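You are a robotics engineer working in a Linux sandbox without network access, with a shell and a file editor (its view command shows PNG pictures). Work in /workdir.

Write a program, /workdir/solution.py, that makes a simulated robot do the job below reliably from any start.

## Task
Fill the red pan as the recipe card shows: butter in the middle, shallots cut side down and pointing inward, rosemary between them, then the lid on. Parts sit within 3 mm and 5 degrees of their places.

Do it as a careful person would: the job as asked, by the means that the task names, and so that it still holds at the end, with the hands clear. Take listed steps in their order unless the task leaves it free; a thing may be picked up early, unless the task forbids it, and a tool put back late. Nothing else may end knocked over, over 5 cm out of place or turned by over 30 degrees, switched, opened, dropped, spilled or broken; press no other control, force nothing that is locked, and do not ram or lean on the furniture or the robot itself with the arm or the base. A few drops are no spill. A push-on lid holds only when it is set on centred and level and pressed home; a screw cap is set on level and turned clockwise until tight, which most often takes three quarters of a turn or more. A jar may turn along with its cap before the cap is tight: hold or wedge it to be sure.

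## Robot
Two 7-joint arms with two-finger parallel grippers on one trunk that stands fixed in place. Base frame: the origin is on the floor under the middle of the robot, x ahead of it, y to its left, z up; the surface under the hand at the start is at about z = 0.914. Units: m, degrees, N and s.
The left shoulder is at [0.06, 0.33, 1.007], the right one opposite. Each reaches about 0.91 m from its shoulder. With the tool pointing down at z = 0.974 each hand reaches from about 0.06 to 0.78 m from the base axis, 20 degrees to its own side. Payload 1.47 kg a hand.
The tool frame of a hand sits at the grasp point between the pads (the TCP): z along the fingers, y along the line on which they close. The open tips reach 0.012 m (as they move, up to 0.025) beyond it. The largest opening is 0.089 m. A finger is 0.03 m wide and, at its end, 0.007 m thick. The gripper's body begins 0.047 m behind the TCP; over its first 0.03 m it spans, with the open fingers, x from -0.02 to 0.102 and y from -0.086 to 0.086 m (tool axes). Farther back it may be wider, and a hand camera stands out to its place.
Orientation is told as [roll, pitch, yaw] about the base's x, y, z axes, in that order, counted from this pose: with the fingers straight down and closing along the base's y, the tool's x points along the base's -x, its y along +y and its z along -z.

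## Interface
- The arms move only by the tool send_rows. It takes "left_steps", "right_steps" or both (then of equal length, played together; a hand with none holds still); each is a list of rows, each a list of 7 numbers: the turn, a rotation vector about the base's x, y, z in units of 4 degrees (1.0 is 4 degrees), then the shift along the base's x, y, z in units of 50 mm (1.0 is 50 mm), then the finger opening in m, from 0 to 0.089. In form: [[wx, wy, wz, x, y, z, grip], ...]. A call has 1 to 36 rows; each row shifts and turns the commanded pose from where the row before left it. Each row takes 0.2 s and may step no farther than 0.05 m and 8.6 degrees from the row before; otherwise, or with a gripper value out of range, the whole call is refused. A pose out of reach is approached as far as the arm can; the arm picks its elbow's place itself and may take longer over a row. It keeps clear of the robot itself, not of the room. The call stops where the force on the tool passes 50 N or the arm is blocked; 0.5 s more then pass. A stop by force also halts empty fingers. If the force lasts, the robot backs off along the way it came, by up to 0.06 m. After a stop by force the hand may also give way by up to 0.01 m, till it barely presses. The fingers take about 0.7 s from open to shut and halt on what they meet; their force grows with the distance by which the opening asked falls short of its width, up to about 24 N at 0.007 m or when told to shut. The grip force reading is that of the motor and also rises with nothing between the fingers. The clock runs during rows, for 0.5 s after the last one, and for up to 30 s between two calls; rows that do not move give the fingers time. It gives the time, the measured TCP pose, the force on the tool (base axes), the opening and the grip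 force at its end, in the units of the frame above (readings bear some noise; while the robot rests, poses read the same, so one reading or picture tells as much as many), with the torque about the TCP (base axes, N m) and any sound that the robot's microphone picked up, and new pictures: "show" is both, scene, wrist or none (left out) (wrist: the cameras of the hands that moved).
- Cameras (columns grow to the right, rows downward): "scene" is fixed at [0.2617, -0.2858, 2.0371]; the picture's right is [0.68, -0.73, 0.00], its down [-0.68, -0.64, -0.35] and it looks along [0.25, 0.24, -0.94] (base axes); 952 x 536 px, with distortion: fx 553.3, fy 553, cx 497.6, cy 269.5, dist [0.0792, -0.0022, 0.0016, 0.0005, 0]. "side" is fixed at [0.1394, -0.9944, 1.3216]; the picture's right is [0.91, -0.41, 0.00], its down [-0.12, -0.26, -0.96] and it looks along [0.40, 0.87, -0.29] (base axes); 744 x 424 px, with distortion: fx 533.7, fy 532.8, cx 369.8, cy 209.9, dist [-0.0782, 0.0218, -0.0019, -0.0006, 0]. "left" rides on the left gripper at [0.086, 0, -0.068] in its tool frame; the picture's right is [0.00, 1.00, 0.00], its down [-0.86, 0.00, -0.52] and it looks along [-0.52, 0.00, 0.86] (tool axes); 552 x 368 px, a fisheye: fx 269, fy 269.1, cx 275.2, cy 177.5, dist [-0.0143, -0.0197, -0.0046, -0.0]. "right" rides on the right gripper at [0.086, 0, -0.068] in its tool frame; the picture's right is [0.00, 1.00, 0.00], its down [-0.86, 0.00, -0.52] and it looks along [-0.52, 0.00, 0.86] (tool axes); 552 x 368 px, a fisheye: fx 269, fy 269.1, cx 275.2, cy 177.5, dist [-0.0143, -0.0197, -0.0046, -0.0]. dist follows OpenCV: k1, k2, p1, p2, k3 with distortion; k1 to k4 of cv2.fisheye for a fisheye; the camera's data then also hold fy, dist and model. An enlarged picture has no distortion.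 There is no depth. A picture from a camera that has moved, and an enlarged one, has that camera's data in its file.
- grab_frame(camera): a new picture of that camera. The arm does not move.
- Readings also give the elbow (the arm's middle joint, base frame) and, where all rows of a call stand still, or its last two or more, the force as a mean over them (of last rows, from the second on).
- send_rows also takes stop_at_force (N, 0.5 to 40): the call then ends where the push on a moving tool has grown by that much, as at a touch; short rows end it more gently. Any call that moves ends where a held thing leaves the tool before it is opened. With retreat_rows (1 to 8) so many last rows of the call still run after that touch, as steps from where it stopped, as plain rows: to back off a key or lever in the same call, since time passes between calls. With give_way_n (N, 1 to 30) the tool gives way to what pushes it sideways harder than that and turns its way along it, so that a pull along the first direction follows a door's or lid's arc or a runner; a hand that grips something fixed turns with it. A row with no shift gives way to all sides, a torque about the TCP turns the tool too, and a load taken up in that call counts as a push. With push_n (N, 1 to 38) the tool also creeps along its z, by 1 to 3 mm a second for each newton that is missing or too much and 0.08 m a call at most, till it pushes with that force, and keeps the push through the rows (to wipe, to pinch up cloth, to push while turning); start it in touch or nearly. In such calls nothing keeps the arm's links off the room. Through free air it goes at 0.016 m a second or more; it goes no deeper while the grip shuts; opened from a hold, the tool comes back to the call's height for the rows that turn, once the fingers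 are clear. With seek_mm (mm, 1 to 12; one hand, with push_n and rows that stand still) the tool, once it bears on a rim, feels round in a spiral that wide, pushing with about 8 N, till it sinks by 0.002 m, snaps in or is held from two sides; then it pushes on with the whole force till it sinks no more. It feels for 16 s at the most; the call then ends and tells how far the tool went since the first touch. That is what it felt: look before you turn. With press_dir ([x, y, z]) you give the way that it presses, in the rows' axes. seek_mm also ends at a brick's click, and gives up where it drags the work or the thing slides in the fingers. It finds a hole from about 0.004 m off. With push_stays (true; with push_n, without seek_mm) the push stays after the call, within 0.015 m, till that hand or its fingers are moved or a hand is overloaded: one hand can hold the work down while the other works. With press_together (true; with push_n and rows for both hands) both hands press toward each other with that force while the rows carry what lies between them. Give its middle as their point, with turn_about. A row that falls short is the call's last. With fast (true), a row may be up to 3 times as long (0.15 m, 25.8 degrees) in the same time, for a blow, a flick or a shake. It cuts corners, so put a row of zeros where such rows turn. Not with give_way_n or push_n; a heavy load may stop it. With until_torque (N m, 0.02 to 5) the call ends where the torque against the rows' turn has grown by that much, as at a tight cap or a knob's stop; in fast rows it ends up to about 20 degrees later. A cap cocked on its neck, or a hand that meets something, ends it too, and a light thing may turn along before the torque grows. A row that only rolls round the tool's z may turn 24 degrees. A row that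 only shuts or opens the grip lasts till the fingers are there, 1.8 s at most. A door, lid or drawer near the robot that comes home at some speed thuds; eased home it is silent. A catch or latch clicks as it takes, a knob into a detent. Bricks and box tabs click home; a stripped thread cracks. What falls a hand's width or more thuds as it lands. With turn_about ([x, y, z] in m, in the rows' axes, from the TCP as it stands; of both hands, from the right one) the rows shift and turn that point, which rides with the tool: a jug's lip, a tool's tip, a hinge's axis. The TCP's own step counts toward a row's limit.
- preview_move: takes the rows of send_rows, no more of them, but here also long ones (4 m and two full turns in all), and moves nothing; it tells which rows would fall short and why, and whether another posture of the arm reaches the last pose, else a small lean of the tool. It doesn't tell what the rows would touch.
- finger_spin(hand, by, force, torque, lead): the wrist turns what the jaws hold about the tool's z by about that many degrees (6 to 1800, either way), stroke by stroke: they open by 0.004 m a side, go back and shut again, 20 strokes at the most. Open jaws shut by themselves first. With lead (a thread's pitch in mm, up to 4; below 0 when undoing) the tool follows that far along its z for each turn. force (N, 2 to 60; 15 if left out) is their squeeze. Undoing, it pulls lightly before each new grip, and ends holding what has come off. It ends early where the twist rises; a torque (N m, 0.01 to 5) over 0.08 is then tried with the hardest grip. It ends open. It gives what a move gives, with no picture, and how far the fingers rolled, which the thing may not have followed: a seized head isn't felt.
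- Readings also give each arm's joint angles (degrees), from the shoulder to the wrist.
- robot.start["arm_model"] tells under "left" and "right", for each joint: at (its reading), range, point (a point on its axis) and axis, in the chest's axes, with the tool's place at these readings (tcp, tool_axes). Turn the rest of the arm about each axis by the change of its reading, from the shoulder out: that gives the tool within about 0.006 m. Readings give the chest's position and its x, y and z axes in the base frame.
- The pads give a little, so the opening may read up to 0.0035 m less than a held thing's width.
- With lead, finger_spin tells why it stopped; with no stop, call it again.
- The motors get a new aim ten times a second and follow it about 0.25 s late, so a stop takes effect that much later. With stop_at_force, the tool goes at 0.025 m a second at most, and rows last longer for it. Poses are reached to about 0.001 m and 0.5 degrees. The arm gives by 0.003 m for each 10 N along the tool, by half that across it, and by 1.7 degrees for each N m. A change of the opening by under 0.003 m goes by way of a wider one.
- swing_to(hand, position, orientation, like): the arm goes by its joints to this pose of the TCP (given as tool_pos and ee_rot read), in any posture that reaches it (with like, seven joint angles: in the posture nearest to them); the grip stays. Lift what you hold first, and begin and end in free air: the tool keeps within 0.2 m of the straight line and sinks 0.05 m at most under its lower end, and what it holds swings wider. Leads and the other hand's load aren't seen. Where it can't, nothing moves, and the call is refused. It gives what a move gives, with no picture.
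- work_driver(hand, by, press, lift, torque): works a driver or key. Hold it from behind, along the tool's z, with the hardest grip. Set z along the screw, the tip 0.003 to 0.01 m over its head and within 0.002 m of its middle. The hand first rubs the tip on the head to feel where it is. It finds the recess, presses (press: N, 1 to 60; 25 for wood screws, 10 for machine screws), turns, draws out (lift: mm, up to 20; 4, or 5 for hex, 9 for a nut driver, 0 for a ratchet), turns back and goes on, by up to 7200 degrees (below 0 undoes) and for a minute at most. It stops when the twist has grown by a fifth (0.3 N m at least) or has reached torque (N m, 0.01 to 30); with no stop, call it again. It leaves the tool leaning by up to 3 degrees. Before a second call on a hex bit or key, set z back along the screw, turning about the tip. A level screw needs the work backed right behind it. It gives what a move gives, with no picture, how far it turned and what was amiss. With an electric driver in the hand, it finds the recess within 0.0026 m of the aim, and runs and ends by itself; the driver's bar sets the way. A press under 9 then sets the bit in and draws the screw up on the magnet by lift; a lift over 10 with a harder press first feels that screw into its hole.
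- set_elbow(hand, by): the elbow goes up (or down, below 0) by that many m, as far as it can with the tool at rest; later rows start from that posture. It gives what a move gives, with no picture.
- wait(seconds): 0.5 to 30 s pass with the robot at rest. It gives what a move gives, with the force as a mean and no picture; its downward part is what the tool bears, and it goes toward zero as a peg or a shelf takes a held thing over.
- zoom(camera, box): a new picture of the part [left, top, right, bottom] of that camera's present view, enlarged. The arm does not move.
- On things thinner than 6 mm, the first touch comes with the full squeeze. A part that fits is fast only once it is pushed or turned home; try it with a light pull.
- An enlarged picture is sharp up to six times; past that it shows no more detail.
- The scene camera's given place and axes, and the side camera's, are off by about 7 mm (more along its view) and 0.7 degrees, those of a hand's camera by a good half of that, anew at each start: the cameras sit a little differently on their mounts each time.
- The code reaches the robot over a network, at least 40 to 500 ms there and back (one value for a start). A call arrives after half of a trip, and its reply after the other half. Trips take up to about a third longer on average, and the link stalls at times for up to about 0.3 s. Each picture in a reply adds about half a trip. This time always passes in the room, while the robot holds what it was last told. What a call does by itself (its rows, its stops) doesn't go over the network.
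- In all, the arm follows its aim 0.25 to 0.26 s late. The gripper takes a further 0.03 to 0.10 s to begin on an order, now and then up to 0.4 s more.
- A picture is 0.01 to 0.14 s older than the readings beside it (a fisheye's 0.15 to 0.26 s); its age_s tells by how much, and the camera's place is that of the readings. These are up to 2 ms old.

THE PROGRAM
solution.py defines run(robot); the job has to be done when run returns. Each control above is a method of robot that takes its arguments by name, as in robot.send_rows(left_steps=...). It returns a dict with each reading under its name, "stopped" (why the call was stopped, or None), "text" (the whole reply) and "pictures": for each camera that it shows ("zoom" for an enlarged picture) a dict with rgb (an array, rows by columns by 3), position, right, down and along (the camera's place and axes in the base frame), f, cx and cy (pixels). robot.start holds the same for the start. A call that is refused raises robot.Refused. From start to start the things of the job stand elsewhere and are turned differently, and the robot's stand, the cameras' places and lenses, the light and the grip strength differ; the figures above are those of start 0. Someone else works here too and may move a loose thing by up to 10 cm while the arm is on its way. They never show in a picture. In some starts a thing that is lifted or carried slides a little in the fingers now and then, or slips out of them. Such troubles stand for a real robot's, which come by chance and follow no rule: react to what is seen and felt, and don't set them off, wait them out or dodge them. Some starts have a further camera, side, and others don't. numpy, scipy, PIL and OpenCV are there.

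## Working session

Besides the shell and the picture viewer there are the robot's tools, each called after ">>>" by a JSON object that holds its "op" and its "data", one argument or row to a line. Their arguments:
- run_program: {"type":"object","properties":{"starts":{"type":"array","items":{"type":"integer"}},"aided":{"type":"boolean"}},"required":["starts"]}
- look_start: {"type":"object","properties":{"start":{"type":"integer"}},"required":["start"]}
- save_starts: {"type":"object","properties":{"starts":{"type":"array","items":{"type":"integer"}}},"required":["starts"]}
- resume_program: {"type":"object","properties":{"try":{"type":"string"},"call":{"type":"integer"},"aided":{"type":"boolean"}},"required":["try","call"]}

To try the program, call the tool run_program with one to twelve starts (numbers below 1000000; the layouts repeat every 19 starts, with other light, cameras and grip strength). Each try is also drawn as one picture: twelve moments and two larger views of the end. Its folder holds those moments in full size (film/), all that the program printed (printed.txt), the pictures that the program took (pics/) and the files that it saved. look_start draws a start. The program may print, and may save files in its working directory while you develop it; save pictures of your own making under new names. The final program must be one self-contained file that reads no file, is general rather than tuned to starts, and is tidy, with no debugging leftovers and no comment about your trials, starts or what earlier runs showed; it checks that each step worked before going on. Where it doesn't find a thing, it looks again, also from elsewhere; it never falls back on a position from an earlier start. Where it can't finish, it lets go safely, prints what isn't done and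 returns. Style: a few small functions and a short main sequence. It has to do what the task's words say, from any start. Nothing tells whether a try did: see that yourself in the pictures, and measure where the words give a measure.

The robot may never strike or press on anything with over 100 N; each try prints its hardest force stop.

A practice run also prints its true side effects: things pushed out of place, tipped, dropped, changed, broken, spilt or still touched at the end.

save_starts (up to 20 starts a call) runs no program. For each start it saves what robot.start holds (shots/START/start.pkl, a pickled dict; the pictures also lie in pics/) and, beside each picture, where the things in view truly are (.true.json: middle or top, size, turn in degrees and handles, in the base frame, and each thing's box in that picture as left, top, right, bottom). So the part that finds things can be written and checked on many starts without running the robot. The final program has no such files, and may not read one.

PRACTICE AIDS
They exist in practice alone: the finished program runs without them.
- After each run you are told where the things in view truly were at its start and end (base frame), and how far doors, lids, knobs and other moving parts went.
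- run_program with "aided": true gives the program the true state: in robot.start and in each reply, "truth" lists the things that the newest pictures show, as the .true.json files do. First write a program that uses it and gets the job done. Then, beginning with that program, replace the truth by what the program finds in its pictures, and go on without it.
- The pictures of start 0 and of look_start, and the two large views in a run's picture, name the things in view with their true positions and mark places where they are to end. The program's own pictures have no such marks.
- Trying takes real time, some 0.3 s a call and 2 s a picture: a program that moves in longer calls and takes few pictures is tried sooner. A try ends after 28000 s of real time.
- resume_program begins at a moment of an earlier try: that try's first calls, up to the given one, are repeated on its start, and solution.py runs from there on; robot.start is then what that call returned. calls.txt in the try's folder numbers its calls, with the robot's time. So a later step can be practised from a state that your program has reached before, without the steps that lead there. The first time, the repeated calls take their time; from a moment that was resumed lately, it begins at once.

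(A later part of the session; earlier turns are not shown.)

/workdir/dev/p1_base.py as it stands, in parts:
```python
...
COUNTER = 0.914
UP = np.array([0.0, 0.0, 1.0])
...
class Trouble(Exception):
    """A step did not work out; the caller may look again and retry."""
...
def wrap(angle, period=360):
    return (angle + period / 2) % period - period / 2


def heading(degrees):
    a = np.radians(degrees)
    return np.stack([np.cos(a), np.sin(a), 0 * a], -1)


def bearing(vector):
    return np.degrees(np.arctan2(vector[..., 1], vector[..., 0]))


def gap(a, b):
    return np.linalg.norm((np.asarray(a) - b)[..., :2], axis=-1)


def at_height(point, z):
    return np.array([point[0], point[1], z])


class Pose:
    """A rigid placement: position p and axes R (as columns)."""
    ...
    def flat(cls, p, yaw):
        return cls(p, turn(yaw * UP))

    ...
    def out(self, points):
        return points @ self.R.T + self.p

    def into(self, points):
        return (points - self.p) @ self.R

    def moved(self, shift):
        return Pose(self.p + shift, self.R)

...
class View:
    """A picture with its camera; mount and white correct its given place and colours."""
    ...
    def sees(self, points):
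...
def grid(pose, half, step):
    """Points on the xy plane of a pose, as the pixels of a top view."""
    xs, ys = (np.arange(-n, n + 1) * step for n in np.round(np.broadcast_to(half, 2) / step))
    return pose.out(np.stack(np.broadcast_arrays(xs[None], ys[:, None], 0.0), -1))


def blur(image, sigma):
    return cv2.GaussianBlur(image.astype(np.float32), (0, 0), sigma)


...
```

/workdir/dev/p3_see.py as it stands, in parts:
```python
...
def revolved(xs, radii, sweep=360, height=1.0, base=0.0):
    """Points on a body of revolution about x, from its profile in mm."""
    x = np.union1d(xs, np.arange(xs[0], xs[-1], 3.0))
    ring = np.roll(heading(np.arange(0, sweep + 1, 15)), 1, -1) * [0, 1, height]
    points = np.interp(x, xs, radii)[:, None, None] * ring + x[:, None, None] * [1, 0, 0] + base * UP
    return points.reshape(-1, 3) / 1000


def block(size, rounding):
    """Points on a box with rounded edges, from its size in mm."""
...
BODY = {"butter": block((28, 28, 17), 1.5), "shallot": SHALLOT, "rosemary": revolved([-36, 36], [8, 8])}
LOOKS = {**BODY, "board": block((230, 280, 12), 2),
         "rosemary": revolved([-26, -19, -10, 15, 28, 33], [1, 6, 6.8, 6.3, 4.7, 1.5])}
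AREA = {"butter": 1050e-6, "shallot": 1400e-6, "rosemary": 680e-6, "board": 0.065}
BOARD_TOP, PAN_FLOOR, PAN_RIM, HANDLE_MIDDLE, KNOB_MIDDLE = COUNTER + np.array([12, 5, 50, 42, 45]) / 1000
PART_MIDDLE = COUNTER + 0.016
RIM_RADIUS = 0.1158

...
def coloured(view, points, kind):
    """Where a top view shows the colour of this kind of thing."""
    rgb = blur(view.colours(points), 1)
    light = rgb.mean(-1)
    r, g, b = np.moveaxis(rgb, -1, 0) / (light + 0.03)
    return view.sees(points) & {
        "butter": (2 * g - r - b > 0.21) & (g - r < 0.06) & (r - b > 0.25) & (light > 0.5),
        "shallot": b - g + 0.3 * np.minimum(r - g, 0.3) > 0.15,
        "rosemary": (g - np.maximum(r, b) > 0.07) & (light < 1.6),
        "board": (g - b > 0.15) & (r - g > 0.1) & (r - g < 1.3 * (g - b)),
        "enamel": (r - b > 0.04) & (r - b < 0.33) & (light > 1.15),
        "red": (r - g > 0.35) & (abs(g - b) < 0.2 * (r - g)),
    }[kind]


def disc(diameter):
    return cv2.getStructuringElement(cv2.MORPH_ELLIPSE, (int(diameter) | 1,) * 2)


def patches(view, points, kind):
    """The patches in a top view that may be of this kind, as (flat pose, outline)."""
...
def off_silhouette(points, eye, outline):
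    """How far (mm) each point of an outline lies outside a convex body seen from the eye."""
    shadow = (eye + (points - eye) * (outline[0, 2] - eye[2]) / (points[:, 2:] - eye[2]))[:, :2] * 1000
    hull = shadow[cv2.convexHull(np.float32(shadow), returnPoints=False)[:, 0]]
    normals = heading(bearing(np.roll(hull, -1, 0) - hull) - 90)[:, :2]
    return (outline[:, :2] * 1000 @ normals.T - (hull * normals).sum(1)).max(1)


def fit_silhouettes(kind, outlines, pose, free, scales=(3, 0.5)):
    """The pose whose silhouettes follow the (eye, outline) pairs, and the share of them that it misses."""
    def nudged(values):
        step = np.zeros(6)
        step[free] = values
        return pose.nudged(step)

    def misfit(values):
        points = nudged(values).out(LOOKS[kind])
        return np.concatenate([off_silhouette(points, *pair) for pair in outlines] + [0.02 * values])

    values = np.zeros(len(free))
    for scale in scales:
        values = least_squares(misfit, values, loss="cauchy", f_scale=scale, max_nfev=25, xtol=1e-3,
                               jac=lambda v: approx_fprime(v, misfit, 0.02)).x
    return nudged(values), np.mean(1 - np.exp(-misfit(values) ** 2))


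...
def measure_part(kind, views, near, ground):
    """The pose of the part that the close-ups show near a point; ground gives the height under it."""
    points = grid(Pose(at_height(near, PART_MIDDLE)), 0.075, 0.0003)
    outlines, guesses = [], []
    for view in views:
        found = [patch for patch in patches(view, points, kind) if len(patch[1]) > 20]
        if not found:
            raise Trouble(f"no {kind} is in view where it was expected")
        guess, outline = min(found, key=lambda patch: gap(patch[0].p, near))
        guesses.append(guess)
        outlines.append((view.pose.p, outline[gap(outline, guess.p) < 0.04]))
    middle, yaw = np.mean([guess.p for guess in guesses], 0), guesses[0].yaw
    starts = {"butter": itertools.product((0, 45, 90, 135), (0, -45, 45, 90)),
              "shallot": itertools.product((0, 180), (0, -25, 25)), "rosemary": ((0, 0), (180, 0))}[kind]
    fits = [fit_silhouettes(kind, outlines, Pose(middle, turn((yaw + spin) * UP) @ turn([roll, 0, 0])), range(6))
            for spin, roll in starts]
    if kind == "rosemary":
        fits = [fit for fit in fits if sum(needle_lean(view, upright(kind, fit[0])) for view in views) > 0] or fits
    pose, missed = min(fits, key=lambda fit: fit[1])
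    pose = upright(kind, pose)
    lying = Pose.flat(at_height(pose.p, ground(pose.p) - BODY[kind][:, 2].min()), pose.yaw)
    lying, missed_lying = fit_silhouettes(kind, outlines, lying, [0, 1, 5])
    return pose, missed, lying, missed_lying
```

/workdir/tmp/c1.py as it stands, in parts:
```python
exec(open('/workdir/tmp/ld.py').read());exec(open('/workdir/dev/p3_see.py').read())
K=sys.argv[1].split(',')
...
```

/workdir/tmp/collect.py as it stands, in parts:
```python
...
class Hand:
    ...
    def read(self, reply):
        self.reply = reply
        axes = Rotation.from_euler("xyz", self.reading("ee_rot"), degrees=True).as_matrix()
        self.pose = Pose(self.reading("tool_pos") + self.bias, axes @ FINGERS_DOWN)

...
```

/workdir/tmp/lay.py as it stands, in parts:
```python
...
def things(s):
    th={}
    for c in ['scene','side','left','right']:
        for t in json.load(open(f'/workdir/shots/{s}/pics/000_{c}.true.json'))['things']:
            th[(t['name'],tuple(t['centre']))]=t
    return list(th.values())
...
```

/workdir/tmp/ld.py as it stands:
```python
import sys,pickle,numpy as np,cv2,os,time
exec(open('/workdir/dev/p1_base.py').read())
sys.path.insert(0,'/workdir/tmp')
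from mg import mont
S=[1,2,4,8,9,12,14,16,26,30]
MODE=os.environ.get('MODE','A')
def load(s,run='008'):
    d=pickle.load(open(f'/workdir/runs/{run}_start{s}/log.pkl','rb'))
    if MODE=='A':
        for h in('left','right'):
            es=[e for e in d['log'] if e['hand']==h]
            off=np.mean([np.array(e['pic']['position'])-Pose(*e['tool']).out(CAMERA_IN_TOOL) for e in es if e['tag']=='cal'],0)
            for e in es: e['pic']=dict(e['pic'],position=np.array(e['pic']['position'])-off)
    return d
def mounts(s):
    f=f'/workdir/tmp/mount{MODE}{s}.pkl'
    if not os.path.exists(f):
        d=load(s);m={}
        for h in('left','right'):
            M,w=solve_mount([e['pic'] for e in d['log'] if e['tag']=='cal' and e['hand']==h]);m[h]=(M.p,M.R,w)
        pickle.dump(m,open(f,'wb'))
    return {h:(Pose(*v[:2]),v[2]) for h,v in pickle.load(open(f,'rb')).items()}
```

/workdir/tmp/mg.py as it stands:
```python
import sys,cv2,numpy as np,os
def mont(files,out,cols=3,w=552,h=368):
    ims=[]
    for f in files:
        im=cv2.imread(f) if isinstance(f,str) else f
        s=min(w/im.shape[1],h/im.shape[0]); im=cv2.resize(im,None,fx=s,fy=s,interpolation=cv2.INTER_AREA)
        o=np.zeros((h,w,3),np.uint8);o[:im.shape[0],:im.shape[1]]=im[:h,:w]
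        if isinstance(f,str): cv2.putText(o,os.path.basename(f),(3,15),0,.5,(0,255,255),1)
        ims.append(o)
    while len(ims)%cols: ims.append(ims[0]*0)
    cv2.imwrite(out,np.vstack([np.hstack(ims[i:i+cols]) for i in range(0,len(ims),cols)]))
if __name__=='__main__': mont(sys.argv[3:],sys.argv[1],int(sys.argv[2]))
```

```bash
cd /workdir && python - <<'E'
s=open('dev/p3_see.py').read()
s=s.replace('''    return pose, missed, lying, missed_lying
''','''    body = lying.out(BODY[kind])
    if missed_lying < missed + 0.12 and np.mean(body[:, 2] < ground(body) - 0.002) < 0.03:
        pose, missed = lying, missed_lying
    if missed > 0.45:
        raise Trouble(f"the pictures of the {kind} do not agree")
    return pose


def sightings(views, middle):
    """The parts that at least two of the views show at the same spot, as (kind, point)."""
    points = grid(Pose(at_height(middle, PART_MIDDLE)), 0.36, 0.001)
    found = []
    for kind in BODY:
        spots = np.array([pose.p for view in views for pose, _ in patches(view, points, kind)]).reshape(-1, 3)
        while len(spots):
            distances = gap(spots[:, None], spots)
            agree = distances[(distances < 0.014).sum(1).argmax()]
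            if (agree < 0.014).sum() < 2:
                break
            found.append((kind, spots[agree < 0.014].mean(0)))
            spots = spots[agree > 0.028]
    return found


def vote(views, points, opinion):
    """The mean of the views' opinions on each point; steep views count more."""
    rays = np.array([view.pose.p - points for view in views])
    weights = np.array([view.sees(points) for view in views]) * rays[..., 2] ** 2 / (rays ** 2).sum(-1)
    return np.float32((weights * [opinion(view) for view in views]).sum(0) / (weights.sum(0) + 0.1))


def colour_vote(views, points, kind):
    return vote(views, points, lambda view: coloured(view, points, kind))


def mean_over(image, region):
    return cv2.filter2D(image, -1, np.float32(region / region.sum()), borderType=cv2.BORDER_CONSTANT)


def ring(inner, outer, step):
    radius = gap(grid(Pose([0, 0, 0]), outer, step), 0)
    return (radius >= inner) & (radius <= outer)


def best_spot(points, score):
    return points.reshape(-1, 3)[score.argmax()], score.max()


def spot_pan(views, middle, half):
    """The rough centre of the pan: pale enamel with red around it."""
    points = grid(Pose(at_height(middle, PAN_RIM - 0.01)), half, 0.003)
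    red = np.maximum(colour_vote(views, points, "red"), colour_vote(views, points + 0.01 * UP, "red"))
    enamel = mean_over(colour_vote(views, points, "enamel") - red, ring(0, 0.105, 0.003))
    return best_spot(points, np.maximum(enamel, 0) ** 2 * mean_over(cv2.dilate(red, disc(5)), ring(0.112, 0.13, 0.003)))


def spot_board(views, middle, half):
    """The rough pose of the board: a wooden rectangle of its size with none around it."""
    points = grid(Pose(at_height(middle, BOARD_TOP)), half, 0.004)
    wood, found = colour_vote(views, points, "board"), []
    for yaw in range(0, 180, 6):
        beyond = (abs(grid(Pose.flat([0, 0, 0], -yaw), 0.24, 0.004))[..., :2] - [0.115, 0.14]).max(-1)
        spot, score = best_spot(points, mean_over(wood, beyond < 0) - 2 * mean_over(wood, abs(beyond - 0.025) < 0.015))
        found.append((Pose.flat(spot - 0.006 * UP, yaw), score))
    return max(found, key=lambda pair: pair[1])


def spot_knob(views, middle, half, step):
    """The middle of the lid's knob: a disc that is dark in every view, with brighter ground around it."""
    def contrast(view):
        light = np.clip(view.colours(points).mean(-1), 0.55, 1.2)
        inside, spread = (mean_over(light ** n, ring(0, 0.016, step)) for n in (1, 2))
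        return mean_over(light, ring(0.018, 0.026, step)) - inside - np.sqrt(abs(spread - inside ** 2))

    points = grid(Pose(middle), half, step)
    return best_spot(points, vote(views, points, contrast))


def measure_board(views, board):
    points = grid(Pose(at_height(board.p, BOARD_TOP)), 0.3, 0.001)
    outlines = [(view.pose.p, outline) for view in views
                for pose, outline in patches(view, points, "board") if gap(pose.p, board.p) < 0.15]
    if not outlines:
        raise Trouble("the board is not in view")
    return fit_silhouettes("board", outlines, board, [0, 1, 5], (10, 2, 0.5))


def redness(view, points):
    rgb = view.colours(points)
    return (rgb[..., 0] - rgb[..., 1]) / (rgb.mean(-1) + 0.03)


def rim_points(views, centre, reach):
    """Where, going out from the centre, the pan's pale inside turns into its red rim."""
    radii = RIM_RADIUS + np.arange(-reach, reach, 0.0002)
    points = at_height(centre, PAN_RIM) + heading(np.arange(0, 360, 2.0))[:, None] * radii[:, None]
    found = []
    for view in views:
        rise = np.gradient(blur(redness(view, points), 2), axis=1)
        rows = np.flatnonzero(view.sees(points).all(1) & (rise.max(1) > 0.012))
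        found.append(points[rows, rise[rows].argmax(1)])
    return np.concatenate(found)


def measure_pan(views, centre):
    """The pose of the pan's floor, with x along the handle."""
    def misfit(xy):
        return (gap(rim, np.append(xy, 0)) - RIM_RADIUS) * 1000

    for reach, scale in ((0.03, 5), (0.005, 0.4)):
        rim = rim_points(views, centre, reach)
        if len(rim) < 60:
            raise Trouble("the pan's rim is not in view")
        centre = at_height(least_squares(misfit, centre[:2], loss="cauchy", f_scale=scale).x, HANDLE_MIDDLE)
    angles = np.arange(0, 360, 0.5)
    points = centre + heading(angles)[:, None] * np.arange(0.15, 0.25, 0.002)[:, None]
    pose = Pose.flat(centre, angles[blur(colour_vote(views, points, "red"), 6).mean(1).argmax()])
    points = grid(pose.moved(0.2 * pose.R[:, 0]), (0.05, 0.025), 0.0005)
    turns = []
    for view in views:
        red = np.clip(redness(view, points) - 0.2, 0, 0.4) * view.sees(points).all(0)
        columns = red.sum(0) > 10
        turns.append((red * bearing(pose.into(points))).sum(0)[columns] / red.sum(0)[columns])
    turns = np.concatenate(turns)
    if len(turns) < 100 or np.median(abs(misfit(centre[:2]))) > 0.8:
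        raise Trouble("the pan is not clearly in view")
    return Pose.flat(at_height(centre, PAN_FLOOR), pose.yaw + turns.mean()), [np.mean(turns),np.std(turns),len(turns),np.median((misfit(centre[:2]))),np.median(abs(misfit(centre[:2]))),len(rim)]
''')
s=s.replace("for pair in outlines] + [0.02 * values])","for pair in outlines] + [0.02 * values]) / rough")
s=s.replace('''    values = np.zeros(len(free))
''','''    values, rough = np.zeros(len(free)), 2 if kind == "rosemary" else 1
''')
s+='''

def balanced(picture):
    """A view of an uncalibrated camera, with its colours set by the grey things at counter height."""
    points = grid(Pose([0.5, 0, COUNTER]), (0.3, 0.5), 0.005)
    view = View(picture)
    colours = blur(view.colours(points), 2)[view.sees(points)]
    grey = colours[(np.ptp(colours, axis=1) < 0.3 * colours.mean(1)) & (colours.mean(1) > 25)]
    return View(picture, white=np.median(grey, 0) if len(grey) > 100 else 90)
'''
open('dev/p3_see.py','w').write(s)
E
cat > tmp/c2.py <<'E'
exec(open('/workdir/tmp/ld.py').read());exec(open('/workdir/dev/p3_see.py').read())
from lay import things
for s in range(19):
    st=pickle.load(open(f'/workdir/shots/{s}/start.pkl','rb'));T=things(s);g=lambda n:[t for t in T if n in t['name']][0]
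    p=g('enamel');pan=np.array(p['centre'])-.0725*heading(p['yaw']);b=g('board')
    V={k:balanced(v) for k,v in st['pictures'].items()};t0=time.time();o=''
    for ks in (list(V),['scene'],['left','right']):
        vs=[V[k] for k in ks]
        c,sc=spot_pan(vs,[.55,-.1,0],(.4,.55));B,sb=spot_board(vs,[.55,.1,0],(.4,.55))
        o+=' | pan %4.0f %.2f board %4.0f %3.0f %.2f'%(gap(c,pan)*1000,sc,gap(B.p,b['centre'])*1000,wrap(B.yaw-b['yaw'],180),sb)
    print('%2d'%s,len(V),o,'%.1f'%(time.time()-t0))
E
cat > tmp/c3.py <<'E'
exec(open('/workdir/tmp/ld.py').read());exec(open('/workdir/dev/p3_see.py').read())
for s in S:
    m=mounts(s);d=load(s);T=d['truth'];g=lambda n:[t for t in T if n in t['name']][0]
    p=g('enamel');pan=np.array(p['centre'])-.0725*heading(p['yaw']);b=g('board');l=g('lid')
    V=lambda tag,h:[View(e['pic'],*m[h]) for e in d['log'] if e['tag']==tag and e['hand']==h]
    L,R=V('cal','left'),V('cal','right');t0=time.time()
    P,info=measure_pan(R,pan+[.012,-.01,0]);print(s,'pan',((P.p-pan)[:2]*1000).round(1),round(wrap(P.yaw-p['yaw']),2),np.round(info,2),end=' ')
    B,mi=measure_board(L,Pose.flat(np.add(b['centre'],[.01,.015,0]),b['yaw']+4));print('board',((B.p-b['centre'])[:2]*1000).round(1),round(wrap(B.yaw-b['yaw']),2),round(mi,2))
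    k,sc=spot_knob(R,at_height(pan,KNOB_MIDDLE),.48,.002);k2,sc2=spot_knob(V('knob','right'),at_height(np.add(l['centre'],[.003,.004,0]),KNOB_MIDDLE),.04,.0004)
    print('   knob',((k-l['centre'])[:2]*1000).round(1),round(sc,2),((k2-l['centre'])[:2]*1000).round(1),round(sc2,2),end=' ')
    for vs,c in((L,B.p),(R,pan)):
        F=sightings(vs,c);print([(k[0],int(min(gap(q,t['centre']) for t in T if k in t['name'])*1000)) for k,q in F],end=' ')
    print('%.1f'%(time.time()-t0))
E
export OMP_NUM_THREADS=1; (python tmp/c2.py > tmp/A.txt 2>&1 &  python tmp/c3.py > tmp/B.txt 2>&1; wait); cat tmp/A.txt tmp/B.txt
```

```text
 0 4  | pan   11 0.14 board    7  -2 0.74 | pan   15 0.06 board   10  -2 0.57 | pan   13 0.20 board    5  -2 0.81 3.8
 1 4  | pan    7 0.11 board    5   2 0.84 | pan   12 0.16 board   11   2 0.83 | pan    6 0.07 board    5   2 0.76 3.5
 2 4  | pan    6 0.12 board    3   0 0.83 | pan    8 0.07 board    6   0 0.82 | pan    4 0.08 board    6   0 0.79 3.4
 3 4  | pan    3 0.16 board    4   2 0.82 | pan    8 0.04 board    8   2 0.80 | pan    3 0.12 board    4   2 0.74 3.5
 4 4  | pan    2 0.08 board    4  -2 0.80 | pan    8 0.03 board    7  -2 0.77 | pan    4 0.06 board    4  -2 0.78 3.2
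 5 4  | pan    8 0.09 board   10   0 0.71 | pan  296 0.03 board   21   0 0.61 | pan    3 0.06 board    2   0 0.76 3.5
 6 4  | pan    2 0.08 board    6   0 0.87 | pan   11 0.01 board    8   0 0.84 | pan    3 0.14 board    3   0 0.83 3.7
 7 4  | pan    8 0.13 board    5   1 0.87 | pan   11 0.04 board    5   1 0.84 | pan    8 0.16 board    1   1 0.83 3.2
 8 4  | pan    4 0.00 board    4   0 0.79 | pan  358 0.00 board   13   0 0.68 | pan    4 0.01 board    4   0 0.87 3.4
 9 4  | pan    4 0.02 board    4   0 0.77 | pan    3 0.00 board    7   0 0.73 | pan    4 0.05 board    4   0 0.76 3.9
10 4  | pan    7 0.03 board    6  -2 0.78 | pan   17 0.01 board   14  -2 0.81 | pan    5 0.05 board   10   4 0.80 3.1
11 4  | pan    9 0.27 board    6   0 0.85 | pan    9 0.22 board    6   0 0.83 | pan    7 0.20 board    7   0 0.83 3.1
12 4  | pan    5 0.11 board    2   0 0.77 | pan   30 0.03 board   18   0 0.50 | pan    5 0.10 board    2   0 0.78 2.5
13 4  | pan    6 0.09 board   10   0 0.61 | pan   21 0.07 board   19   0 0.45 | pan    5 0.04 board    2   0 0.69 3.6
14 4  | pan    2 0.10 board    5   3 0.73 | pan    6 0.03 board   18  -3 0.61 | pan    1 0.17 board    2  -3 0.81 3.0
15 4  | pan   17 0.12 board   13   0 0.83 | pan   17 0.06 board   16   0 0.82 | pan    6 0.08 board   11   0 0.72 3.6
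16 4  | pan    7 0.01 board    0   0 0.81 | pan  329 0.00 board    9   0 0.78 | pan    1 0.04 board    9   0 0.83 3.0
17 4  | pan   16 0.03 board   10   0 0.82 | pan   50 0.00 board   13   0 0.80 | pan   12 0.05 board   13   0 0.71 3.0
18 4  | pan   10 0.00 board   10   0 0.73 | pan   17 0.00 board   16   0 0.64 | pan   19 0.00 board    2   0 0.78 3.0
1 pan [-0.3 -1.2] 0.08 [8.00e-02 3.70e-01 8.11e+02 3.80e-01 4.10e-01 6.68e+02] board [-0.2  0.1] -0.24 0.36
   knob [-259.4  495.4] 0.19 [-3.  -1.2] 0.28 [('b', 2), ('s', 2), ('s', 5), ('s', 3), ('s', 7), ('s', 7), ('r', 4), ('r', 3)] [('s', 3), ('r', 4), ('r', 17)] 15.2
2 pan [0.  0.2] -0.09 [-9.00e-02  4.90e-01  8.22e+02  3.40e-01  3.70e-01  6.42e+02] board [-0.2 -0. ] -0.07 0.41
   knob [-300.4  120.4] 0.24 [-3.8 -0.4] 0.25 [('b', 1), ('s', 11), ('s', 2), ('s', 2), ('s', 7), ('s', 2), ('r', 6), ('r', 13)] [('b', 2), ('s', 3), ('s', 7), ('s', 3), ('s', 23)] 14.8
4 pan [ 0.1 -0.8] 0.09 [9.00e-02 4.90e-01 8.32e+02 4.00e-01 4.00e-01 6.49e+02] board [ 0.8 -0.6] 0.1 0.48
   knob [-234.4  182.4] 0.21 [-3.4  0.4] 0.25 [('b', 2), ('s', 2), ('s', 3), ('s', 3), ('s', 0), ('s', 6), ('r', 8), ('r', 2)] [('s', 4), ('r', 12)] 14.2
8 pan [-0.2 -0.4] 0.0 [0.00e+00 5.80e-01 8.03e+02 3.00e-01 3.40e-01 6.69e+02] board [-0.4  0.2] 0.01 0.38
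   knob [-198.4  132.4] 0.22 [-2.6 -1.6] 0.35 [('b', 1), ('s', 3), ('s', 15), ('s', 14), ('s', 4), ('s', 10), ('r', 2), ('r', 1)] [('s', 17), ('s', 16), ('s', 3)] 13.4
9 pan [ 0.  -0.5] -0.16 [-1.60e-01  5.70e-01  8.44e+02  1.90e-01  2.10e-01  6.54e+02] board [-0.1  0.2] 0.01 0.47
   knob [-217.4  157.4] 0.23 [-3.4 -0.4] 0.28 [('b', 0), ('s', 5), ('s', 3), ('s', 2), ('s', 2), ('s', 2), ('r', 0), ('r', 4)] [('s', 4), ('s', 3), ('r', 3)] 14.0
12 pan [0.3 0.7] -0.21 [2.90e-01 5.30e-01 8.19e+02 1.30e-01 3.20e-01 6.37e+02] board [0.2 0.2] 0.04 0.34
   knob [-269.4  138.4] 0.24 [-2.2 -0.8] 0.33 [('b', 2), ('s', 3), ('s', 7), ('s', 2), ('s', 4), ('s', 9), ('r', 4), ('r', 7)] [('s', 3), ('s', 10), ('s', 4)] 14.6
14 pan [-0.2 -0.4] -0.27 [2.30e-01 3.90e-01 8.30e+02 4.20e-01 4.40e-01 6.63e+02] board [0. 0.] -0.13 0.46
   knob [-267.5  188.8] 0.21 [-0.2 -1.6] 0.37 [('b', 0), ('s', 3), ('s', 2), ('s', 8), ('s', 5), ('s', 10), ('r', 1), ('r', 12)] [('b', 275), ('r', 4)] 14.0
16 pan [-0.  -0.8] -0.67 [-1.70e-01  3.70e-01  7.84e+02  5.70e-01  5.70e-01  6.77e+02] board [ 0.2 -0. ] 0.08 0.39
   knob [-313.8  226.8] 0.24 [-3.4  0.8] 0.35 [('b', 1), ('s', 3), ('s', 4), ('s', 3), ('s', 2), ('s', 6), ('r', 1), ('r', 6)] [('b', 4), ('s', 4), ('s', 4), ('r', 14)] 16.0
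26 pan [0.1 0.1] -1.09 [-9.00e-02  9.50e-01  6.51e+02  2.60e-01  2.80e-01  5.15e+02] board [0.4 0.7] -0.07 0.49
   knob [-568.8  106.2] 0.21 [ 0.2 -2.4] 0.22 [('b', 3), ('s', 3), ('s', 6), ('s', 1), ('s', 13), ('s', 11), ('r', 3), ('r', 4)] [('s', 15), ('s', 2), ('r', 7)] 15.5
30 pan [ 0.2 -0.3] 0.03 [3.00e-02 4.30e-01 7.98e+02 2.30e-01 2.90e-01 6.66e+02] board [-0.1  0.7] -0.26 0.48
   knob [-219.4  168.4] 0.25 [-3.8  0.8] 0.29 [('b', 1), ('s', 3), ('s', 6), ('s', 2), ('s', 7), ('s', 10), ('r', 2), ('r', 10)] [('s', 15), ('s', 8), ('s', 3)] 15.3
```

```bash
cd /workdir && cat > tmp/c4.py <<'E'
exec(open('/workdir/tmp/ld.py').read());exec(open('/workdir/dev/p3_see.py').read())
from lay import things
for s in (8,18,16,11):
    st=pickle.load(open(f'/workdir/shots/{s}/start.pkl','rb'));T=things(s);g=lambda n:[t for t in T if n in t['name']][0]
    p=g('enamel');pan=np.array(p['centre'])-.0725*heading(p['yaw'])
    for k,v in st['pictures'].items():
        v=balanced(v);G=grid(Pose(at_height(pan,.955)),.07,.004);ok=v.sees(G)
        if ok.sum()<50: continue
        c=v.colours(G)[ok];l=c.mean(-1);print(s,k,np.round(v.picture['rgb'].max()/v.rgb.max()),np.percentile(l,[10,50,90]).round(2),np.percentile((c[:,0]-c[:,2])/l,[10,50,90]).round(2))
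for s in S:
    m=mounts(s);d=load(s);T=d['truth'];g=lambda n:[t for t in T if n in t['name']][0]
    p=g('enamel');pan=np.array(p['centre'])-.0725*heading(p['yaw'])
    R=[View(e['pic'],*m['right']) for e in d['log'] if e['tag']=='cal' and e['hand']=='right']
    o=[]
    for z in (38,40,42,44,46,48):
        HANDLE_MIDDLE=COUNTER+z/1000;P,info=measure_pan(R,pan);o.append('%5.2f/%.2f'%(wrap(P.yaw-p['yaw']),info[1]))
    print(s,*o)
    if s==14: print([(k,(q-pan).round(3)) for k,q in sightings(R,pan)])
E
python tmp/c4.py
```

```text
8 scene 117.0 [1.44 1.56 1.67] [-0.1  -0.09 -0.08]
8 right 82.0 [1.4  1.71 2.19] [-0.07 -0.    0.06]
8 left 74.0 [0.87 1.45 1.92] [-0.1  -0.01  0.11]
8 side 96.0 [0.7  0.85 1.17] [0.09 0.15 0.18]
18 scene 130.0 [1.23 1.55 1.73] [-0.09 -0.07  0.05]
18 right 113.0 [1.35 1.75 2.11] [-0.05  0.01  0.04]
18 left 83.0 [1.18 1.63 2.05] [-0.08 -0.    0.05]
18 side 109.0 [0.81 0.99 1.7 ] [0.04 0.1  0.18]
16 scene 170.0 [1.09 1.38 1.42] [-0.13 -0.11  0.08]
16 right 54.0 [1.43 1.74 2.07] [-0.07  0.01  0.1 ]
16 left 68.0 [1.07 1.5  2.04] [-0.06  0.05  0.22]
16 side 107.0 [0.73 0.87 1.39] [0.06 0.19 0.22]
11 scene 86.0 [1.38 1.54 1.64] [0.12 0.13 0.15]
11 right 94.0 [1.16 1.67 2.15] [0.02 0.1  0.14]
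11 left 115.0 [1.42 1.62 1.92] [0.04 0.11 0.13]
11 side 100.0 [0.74 0.95 1.38] [0.14 0.21 0.3 ]
1  0.10/0.09  0.09/0.22  0.08/0.37  0.07/0.52  0.06/0.68  0.05/0.83
2 -0.03/0.19 -0.07/0.34 -0.10/0.49 -0.13/0.65 -0.16/0.81 -0.19/0.96
4  0.13/0.23  0.11/0.35  0.09/0.49  0.07/0.64  0.04/0.79  0.02/0.94
8  0.05/0.32  0.02/0.45  0.00/0.58 -0.02/0.72 -0.05/0.86 -0.07/1.00
9 -0.11/0.32 -0.14/0.44 -0.16/0.57 -0.18/0.71 -0.21/0.86 -0.23/1.00
12 -0.15/0.22 -0.19/0.37 -0.22/0.53 -0.26/0.69 -0.29/0.85 -0.33/1.01
14 -0.22/0.13 -0.24/0.25 -0.27/0.39 -0.29/0.53 -0.32/0.68 -0.35/0.82
[('butter', array([ 0.084,  0.315, -0.009])), ('rosemary', array([ 0.081,  0.315, -0.009]))]
16 -0.61/0.14 -0.64/0.24 -0.67/0.37 -0.70/0.51 -0.74/0.66 -0.77/0.80
26 -0.68/0.65 -0.88/0.79 -1.09/0.95 -1.30/1.11 -1.52/1.28 -1.74/1.46
30  0.08/0.15  0.06/0.28  0.03/0.43  0.01/0.58 -0.02/0.73 -0.05/0.89
```

```bash
cd /workdir && python - <<'E'
s=open('dev/p3_see.py').read()
s=s.replace('(r - b > 0.04) & (r - b < 0.33) & (light > 1.15)','(abs(r - b) < 0.33) & (light > 1.15)').replace('(g - r < 0.06)','(g - r < 0.03)')
s=s.replace("[12, 5, 50, 42, 45]","[12, 5, 50, 35, 45]").replace("RIM_RADIUS = 0.1158","RIM_RADIUS = 0.1161")
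s=s.replace('''"board": block((230, 280, 12), 2),''','''"board": block((230, 280, 12), 2),
         "knob": np.roll(revolved([-7, -6, 6, 7], [16, 17, 17, 16]), -1, 1),''')
a=s.index('def spot_knob');b=s.index('def measure_board')
s=s[:a]+'''def spot_knob(views, middle, half, step):
    """The middle of the lid's knob: a dark patch of its shape with brighter ground on every side."""
    def contrast(view):
        light = np.clip(view.colours(points).mean(-1), 0.45, 1.1)
        around = grid(Pose(middle), 0.028, step)
        eye = view.pose.p if half < 0.1 else middle + UP
        beyond = off_silhouette(LOOKS["knob"] + middle, eye, around.reshape(-1, 3)).reshape(around.shape[:2])
        band, sector = 1.5 + 2000 * step, (bearing(around - middle) + 180) // 60 % 6
        inside = mean_over(light, beyond < 0)
        rises = [mean_over(light, (sector == n) & (abs(beyond - band / 2) < band / 2))
                 - mean_over(light, (sector == n) & (abs(beyond + band / 2) < band / 2)) for n in range(6)]
        return np.min(rises, 0) + np.mean(rises, 0) - np.maximum(inside - 0.7, 0)

    points = grid(Pose(middle), half, step)
    return points, vote(views, points, contrast)


'''+s[b:]
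open('dev/p3_see.py','w').write(s)
E
cat > tmp/c3.py <<'E'
exec(open('/workdir/tmp/ld.py').read());exec(open('/workdir/dev/p3_see.py').read())
outs=[]
for s in S:
    m=mounts(s);d=load(s);T=d['truth'];g=lambda n:[t for t in T if n in t['name']][0]
    p=g('enamel');pan=np.array(p['centre'])-.0725*heading(p['yaw']);b=g('board');l=g('lid')
    V=lambda tag,h:[View(e['pic'],*m[h]) for e in d['log'] if e['tag']==tag and e['hand']==h]
    R=V('cal','right');t0=time.time()
    P,sc=spot_knob(R,at_height(pan,KNOB_MIDDLE),.48,.002);k,b=best_spot(P,sc);far=gap(P,l['centre'])>.03
    print(s,((k-l['centre'])[:2]*1000).round(1),'true %.2f other %.2f'%(sc[~far].max(),sc[far].max()),sum(v.sees(at_height(l['centre'],.96)) for v in R),end=' ')
    outs.append(cv2.applyColorMap(np.uint8(np.clip(sc*500+50,0,255)),cv2.COLORMAP_JET))
    for vs in (V('knob','right'),V('knob','right')[:1],V('knob','right')[1:],V('lid','right')):
      k2,sc2=best_spot(*spot_knob(vs,at_height(np.add(l['centre'],[.003,.004,0]),KNOB_MIDDLE),.05,.0005));print('|',((k2-l['centre'])[:2]*1000).round(1),'%.2f'%sc2,end=' ')
    print('%.1f'%(time.time()-t0))
mont(outs,'tmp/c.png',5,360,360)
E
export OMP_NUM_THREADS=1; (python tmp/c2.py > tmp/A.txt 2>&1 &  python tmp/c3.py > tmp/B.txt 2>&1; wait); cut -c1-130 tmp/A.txt | sed 's/board[^|]*//g'; cat tmp/B.txt
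```

```text
 0 4  | pan   12 0.16 | pan   11 0.07 | pan   13 0.21 
 1 4  | pan    7 0.21 | pan   12 0.18 | pan    4 0.26 
 2 4  | pan    6 0.20 | pan    6 0.13 | pan    4 0.17 
 3 4  | pan    3 0.20 | pan    3 0.04 | pan    3 0.19 
 4 4  | pan    2 0.16 | pan  230 0.12 | pan    4 0.13 
 5 4  | pan    8 0.18 | pan  296 0.03 | pan    4 0.14 
 6 4  | pan    2 0.18 | pan   11 0.06 | pan    3 0.20 
 7 4  | pan    8 0.14 | pan    8 0.04 | pan    4 0.18 
 8 4  | pan    6 0.16 | pan   25 0.04 | pan    4 0.18 
 9 4  | pan    3 0.18 | pan    9 0.11 | pan    4 0.15 
10 4  | pan    3 0.19 | pan   15 0.14 | pan    2 0.20 
11 4  | pan    9 0.30 | pan    9 0.22 | pan    7 0.25 
12 4  | pan    5 0.16 | pan   30 0.04 | pan    5 0.14 
13 4  | pan    6 0.18 | pan   17 0.12 | pan    1 0.12 
14 4  | pan    2 0.16 | pan   10 0.10 | pan    1 0.17 
15 4  | pan   17 0.14 | pan   17 0.07 | pan    6 0.13 
16 4  | pan    4 0.12 | pan  241 0.06 | pan    2 0.20 
17 4  | pan   21 0.07 | pan  245 0.08 | pan   12 0.07 
18 4  | pan    2 0.11 | pan  253 0.06 | pan    2 0.13 
1 [382.6 267.4] true 0.18 other 0.27 2 | [-0.5 -1. ] 0.48 | [-0.5 -1. ] 0.49 | [ 0.  -0.5] 0.47 | [ 0. -1.] 0.49 2.5
2 [-142.4  580.4] true 0.17 other 0.22 3 | [0.5 0. ] 0.38 | [-0.5  0.5] 0.33 | [0.5 0. ] 0.41 | [0. 0.] 0.45 2.7
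4 [1.6 6.4] true 0.20 other 0.19 3 | [0.5 0. ] 0.45 | [0. 0.] 0.36 | [0.5 0. ] 0.51 | [ 0.5 -0.5] 0.45 2.7
8 [1.6 6.4] true 0.23 other 0.19 3 | [ 0.  -0.5] 0.56 | [ 0.5 -1. ] 0.52 | [ 1.  -0.5] 0.56 | [ 0.  -0.5] 0.64 2.5
9 [0.6 7.4] true 0.19 other 0.19 3 | [0. 0.] 0.49 | [ 0. -1.] 0.46 | [0. 0.] 0.54 | [ 0.  -0.5] 0.44 2.8
12 [364.6 240.4] true 0.19 other 0.22 3 | [0.5 0.5] 0.54 | [0. 0.] 0.49 | [0.5 0.5] 0.60 | [0.5 0.5] 0.51 3.0
14 [326.5 244.8] true 0.17 other 0.22 2 | [ 0.  -0.5] 0.60 | [ 0.  -0.5] 0.59 | [ 0.  -0.5] 0.55 | [-0.5 -0.5] 0.64 2.7
16 [-313.8  226.8] true 0.20 other 0.21 3 | [ 0.5 -0.5] 0.53 | [ 0.5 -0.5] 0.56 | [0.5 0. ] 0.46 | [ 0.  -0.5] 0.59 2.2
26 [-590.8  104.2] true 0.16 other 0.18 3 | [0.5 0. ] 0.45 | [ 0.  -0.5] 0.40 | [0.5 0. ] 0.47 | [0.5 0. ] 0.42 2.1
30 [362.6 248.4] true 0.19 other 0.21 3 | [0. 0.] 0.50 | [0. 0.] 0.50 | [0.  0.5] 0.49 | [0. 0.] 0.56 2.4
```

```bash
cd /workdir && cat > tmp/c5.py <<'E'
exec(open('/workdir/tmp/ld.py').read());exec(open('/workdir/dev/p3_see.py').read())
def score(views,points,step,var):
    around=grid(Pose([0,0,0]),.034,step);r=gap(around,0);sector=(bearing(around)+180)//60%6
    def contrast(light):
        inside=mean_over(light,r<.015);spread=np.sqrt(abs(mean_over(light**2,r<.015)-inside**2))
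        rises=np.array([mean_over(light,(sector==n)&(r>.02)&(r<.034)) for n in range(6)])-inside
        return rises.min(0)+rises.mean(0)*.5-2*spread-np.maximum(inside-.7,0)
    L=[np.clip(v.colours(points).mean(-1),.6,1.0) for v in views];seen=np.array([cv2.erode(np.uint8(v.sees(points)),disc(.04/step)) for v in views])
    C=np.array([contrast(l) for l in L])
    if var==0: return (C*seen).sum(0)/(seen.sum(0)+1)
    if var==1: return np.where(seen,C,9).min(0)*(seen.sum(0)>1)
    if var==2: return contrast(np.float32((np.array(L)*np.array([v.sees(points) for v in views])).max(0)))*(seen.sum(0)>1)
for s in S:
    m=mounts(s);d=load(s);T=d['truth'];g=lambda n:[t for t in T if n in t['name']][0]
    p=g('enamel');pan=np.array(p['centre'])-.0725*heading(p['yaw']);b=g('board');l=g('lid')
    V=lambda tag,h:[View(e['pic'],*m[h]) for e in d['log'] if e['tag']==tag and e['hand']==h]
    R=V('cal','right');P=grid(Pose(at_height(pan,KNOB_MIDDLE)),.48,.002);far=gap(P,l['centre'])>.03
    for var in range(3):
        sc=score(R,P,.002,var);print(s,'true %.2f other %.2f |'%(sc[~far].max(),sc[far].max()),end=' ')
    print()
E
python tmp/c5.py
```

```text
1 true 0.11 other 0.10 | 1 true 0.15 other 0.01 | 1 true 0.25 other 0.16 | 
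2 true 0.03 other 0.12 | 2 true 0.03 other 0.05 | 2 true 0.06 other 0.08 | 
4 true 0.14 other 0.11 | 4 true 0.15 other 0.03 | 4 true 0.28 other 0.10 | 
8 true 0.20 other 0.09 | 8 true 0.18 other 0.04 | 8 true 0.35 other 0.11 | 
9 true 0.13 other 0.12 | 9 true 0.12 other 0.05 | 9 true 0.22 other 0.08 | 
12 true 0.19 other 0.11 | 12 true 0.17 other 0.04 | 12 true 0.37 other 0.06 | 
14 true 0.14 other 0.11 | 14 true 0.08 other 0.06 | 14 true 0.27 other 0.09 | 
16 true 0.07 other 0.07 | 16 true 0.07 other 0.05 | 16 true 0.18 other 0.10 | 
26 true 0.02 other 0.12 | 26 true -0.00 other 0.05 | 26 true -0.00 other 0.11 | 
30 true 0.12 other 0.10 | 30 true 0.11 other 0.06 | 30 true 0.26 other 0.12 | 
```

```bash
cd /workdir && python - <<'E'
s=open('dev/p3_see.py').read()
a=s.index('def spot_knob');b=s.index('def measure_board')
s=s[:a]+'''def spot_knob(views, near, step):
    """The lid's knob within 5 cm of a point: a dark patch of its shape with brighter ground on every side."""
    def contrast(view):
        light = np.clip(view.colours(points).mean(-1), 0.4, 1.1)
        beyond = off_silhouette(LOOKS["knob"] + near, view.pose.p, around.reshape(-1, 3)).reshape(sector.shape)
        band = np.sign(beyond) * (abs(beyond) < 3)
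        rises = [mean_over(light, (sector == n) & (band > 0)) - mean_over(light, (sector == n) & (band < 0))
                 for n in range(6)]
        return np.min(rises, 0) + np.mean(rises, 0) - np.maximum(mean_over(light, beyond < 0) - 0.7, 0)

    points, around = grid(Pose(near), 0.08, step), grid(Pose(near), 0.03, step)
    sector = (bearing(around - near) + 180) // 60 % 6
    return best_spot(points, vote(views, points, contrast) * (abs(points - near).max(-1) < 0.052))


'''+s[b:]
s=s.replace("(weights.sum(0) + 0.1)","(weights.sum(0) + 0.4)")
open('dev/p3_see.py','w').write(s)
E
cat > tmp/c3.py <<'E'
exec(open('/workdir/tmp/ld.py').read());exec(open('/workdir/dev/p3_see.py').read())
for s in S[int(sys.argv[1])::2]:
    m=mounts(s);d=load(s);T=d['truth'];g=lambda n:[t for t in T if n in t['name']][0]
    p=g('enamel');pan=np.array(p['centre'])-.0725*heading(p['yaw']);b=g('board');l=g('lid')
    V=lambda tag,h:[View(e['pic'],*m[h]) for e in d['log'] if e['tag']==tag and e['hand']==h]
    R=V('cal','right');t0=time.time()
    tiles=[q for q in grid(Pose(at_height(pan,KNOB_MIDDLE)),.4,.1).reshape(-1,3) if .19<gap(q,pan)<.45]
    F=[spot_knob(R,q,.001) for q in tiles]
    tr=max([f for f in F if gap(f[0],l['centre'])<.02],key=lambda f:f[1]);ot=max([f for f in F if gap(f[0],l['centre'])>.02],key=lambda f:f[1])
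    print(s,((tr[0]-l['centre'])[:2]*1000).round(1),'true %.2f other %.2f'%(tr[1],ot[1]),(ot[0]-pan).round(2),end=' ')
    for vs in (V('knob','right'),V('lid','right')):
      k2,sc2=spot_knob(vs,at_height(np.add(l['centre'],[.003,.004,0]),KNOB_MIDDLE),.0005);print('|',((k2-l['centre'])[:2]*1000).round(1),'%.2f'%sc2,end=' ')
    print('false near %.2f'%spot_knob(V('lid','right'),at_height(np.add(l['centre'],[.0,.08,0]),KNOB_MIDDLE),.0005)[1],'%.1f'%(time.time()-t0))
E
export OMP_NUM_THREADS=1; (python tmp/c3.py 0 > tmp/A.txt 2>&1 &  python tmp/c3.py 1 > tmp/B.txt 2>&1; wait); cat tmp/A.txt tmp/B.txt
```

```text
1 [-0.4 -0.6] true 0.20 other 0.10 [-0.25 -0.08  0.02] | [-0.5 -0.5] 0.48 | [ 0. -1.] 0.48 false near 0.09 18.5
4 [0.6 0.4] true 0.30 other 0.12 [-0.3  -0.1   0.02] | [0.5 0. ] 0.43 | [ 0.5 -0.5] 0.44 false near 0.07 17.4
9 [-0.4  0.4] true 0.29 other 0.13 [-0.38  0.11  0.02] | [ 0.  -0.5] 0.46 | [ 0.  -0.5] 0.43 false near 0.07 20.0
14 [-1.5  0.8] true 0.18 other 0.12 [-0.27 -0.12  0.02] | [ 0.  -0.5] 0.57 | [-0.5 -0.5] 0.59 false near 0.02 19.2
26 [0.2 0.2] true 0.24 other 0.12 [-0.41 -0.14  0.02] | [0.5 0. ] 0.43 | [0.5 0. ] 0.37 false near -0.00 16.9
2 [0.6 1.4] true 0.23 other 0.12 [-0.33 -0.13  0.02] | [0.5 0. ] 0.37 | [ 0.  -0.5] 0.42 false near 0.10 19.9
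8 [0.6 0.4] true 0.27 other 0.10 [-0.22 -0.12  0.02] | [ 0.  -0.5] 0.52 | [ 0.5 -0.5] 0.58 false near 0.08 16.5
12 [0.6 3.4] true 0.27 other 0.10 [-0.39  0.08  0.02] | [0.5 0.5] 0.50 | [0.5 0.5] 0.49 false near 0.05 19.7
16 [ 0.2 -0.2] true 0.25 other 0.10 [-0.24 -0.14  0.02] | [ 0.5 -0.5] 0.51 | [ 0.  -0.5] 0.55 false near -0.00 19.3
30 [-0.4  1.4] true 0.24 other 0.11 [-0.26 -0.15  0.02] | [0. 0.] 0.48 | [-0.5  0.5] 0.52 false near 0.03 19.4
```

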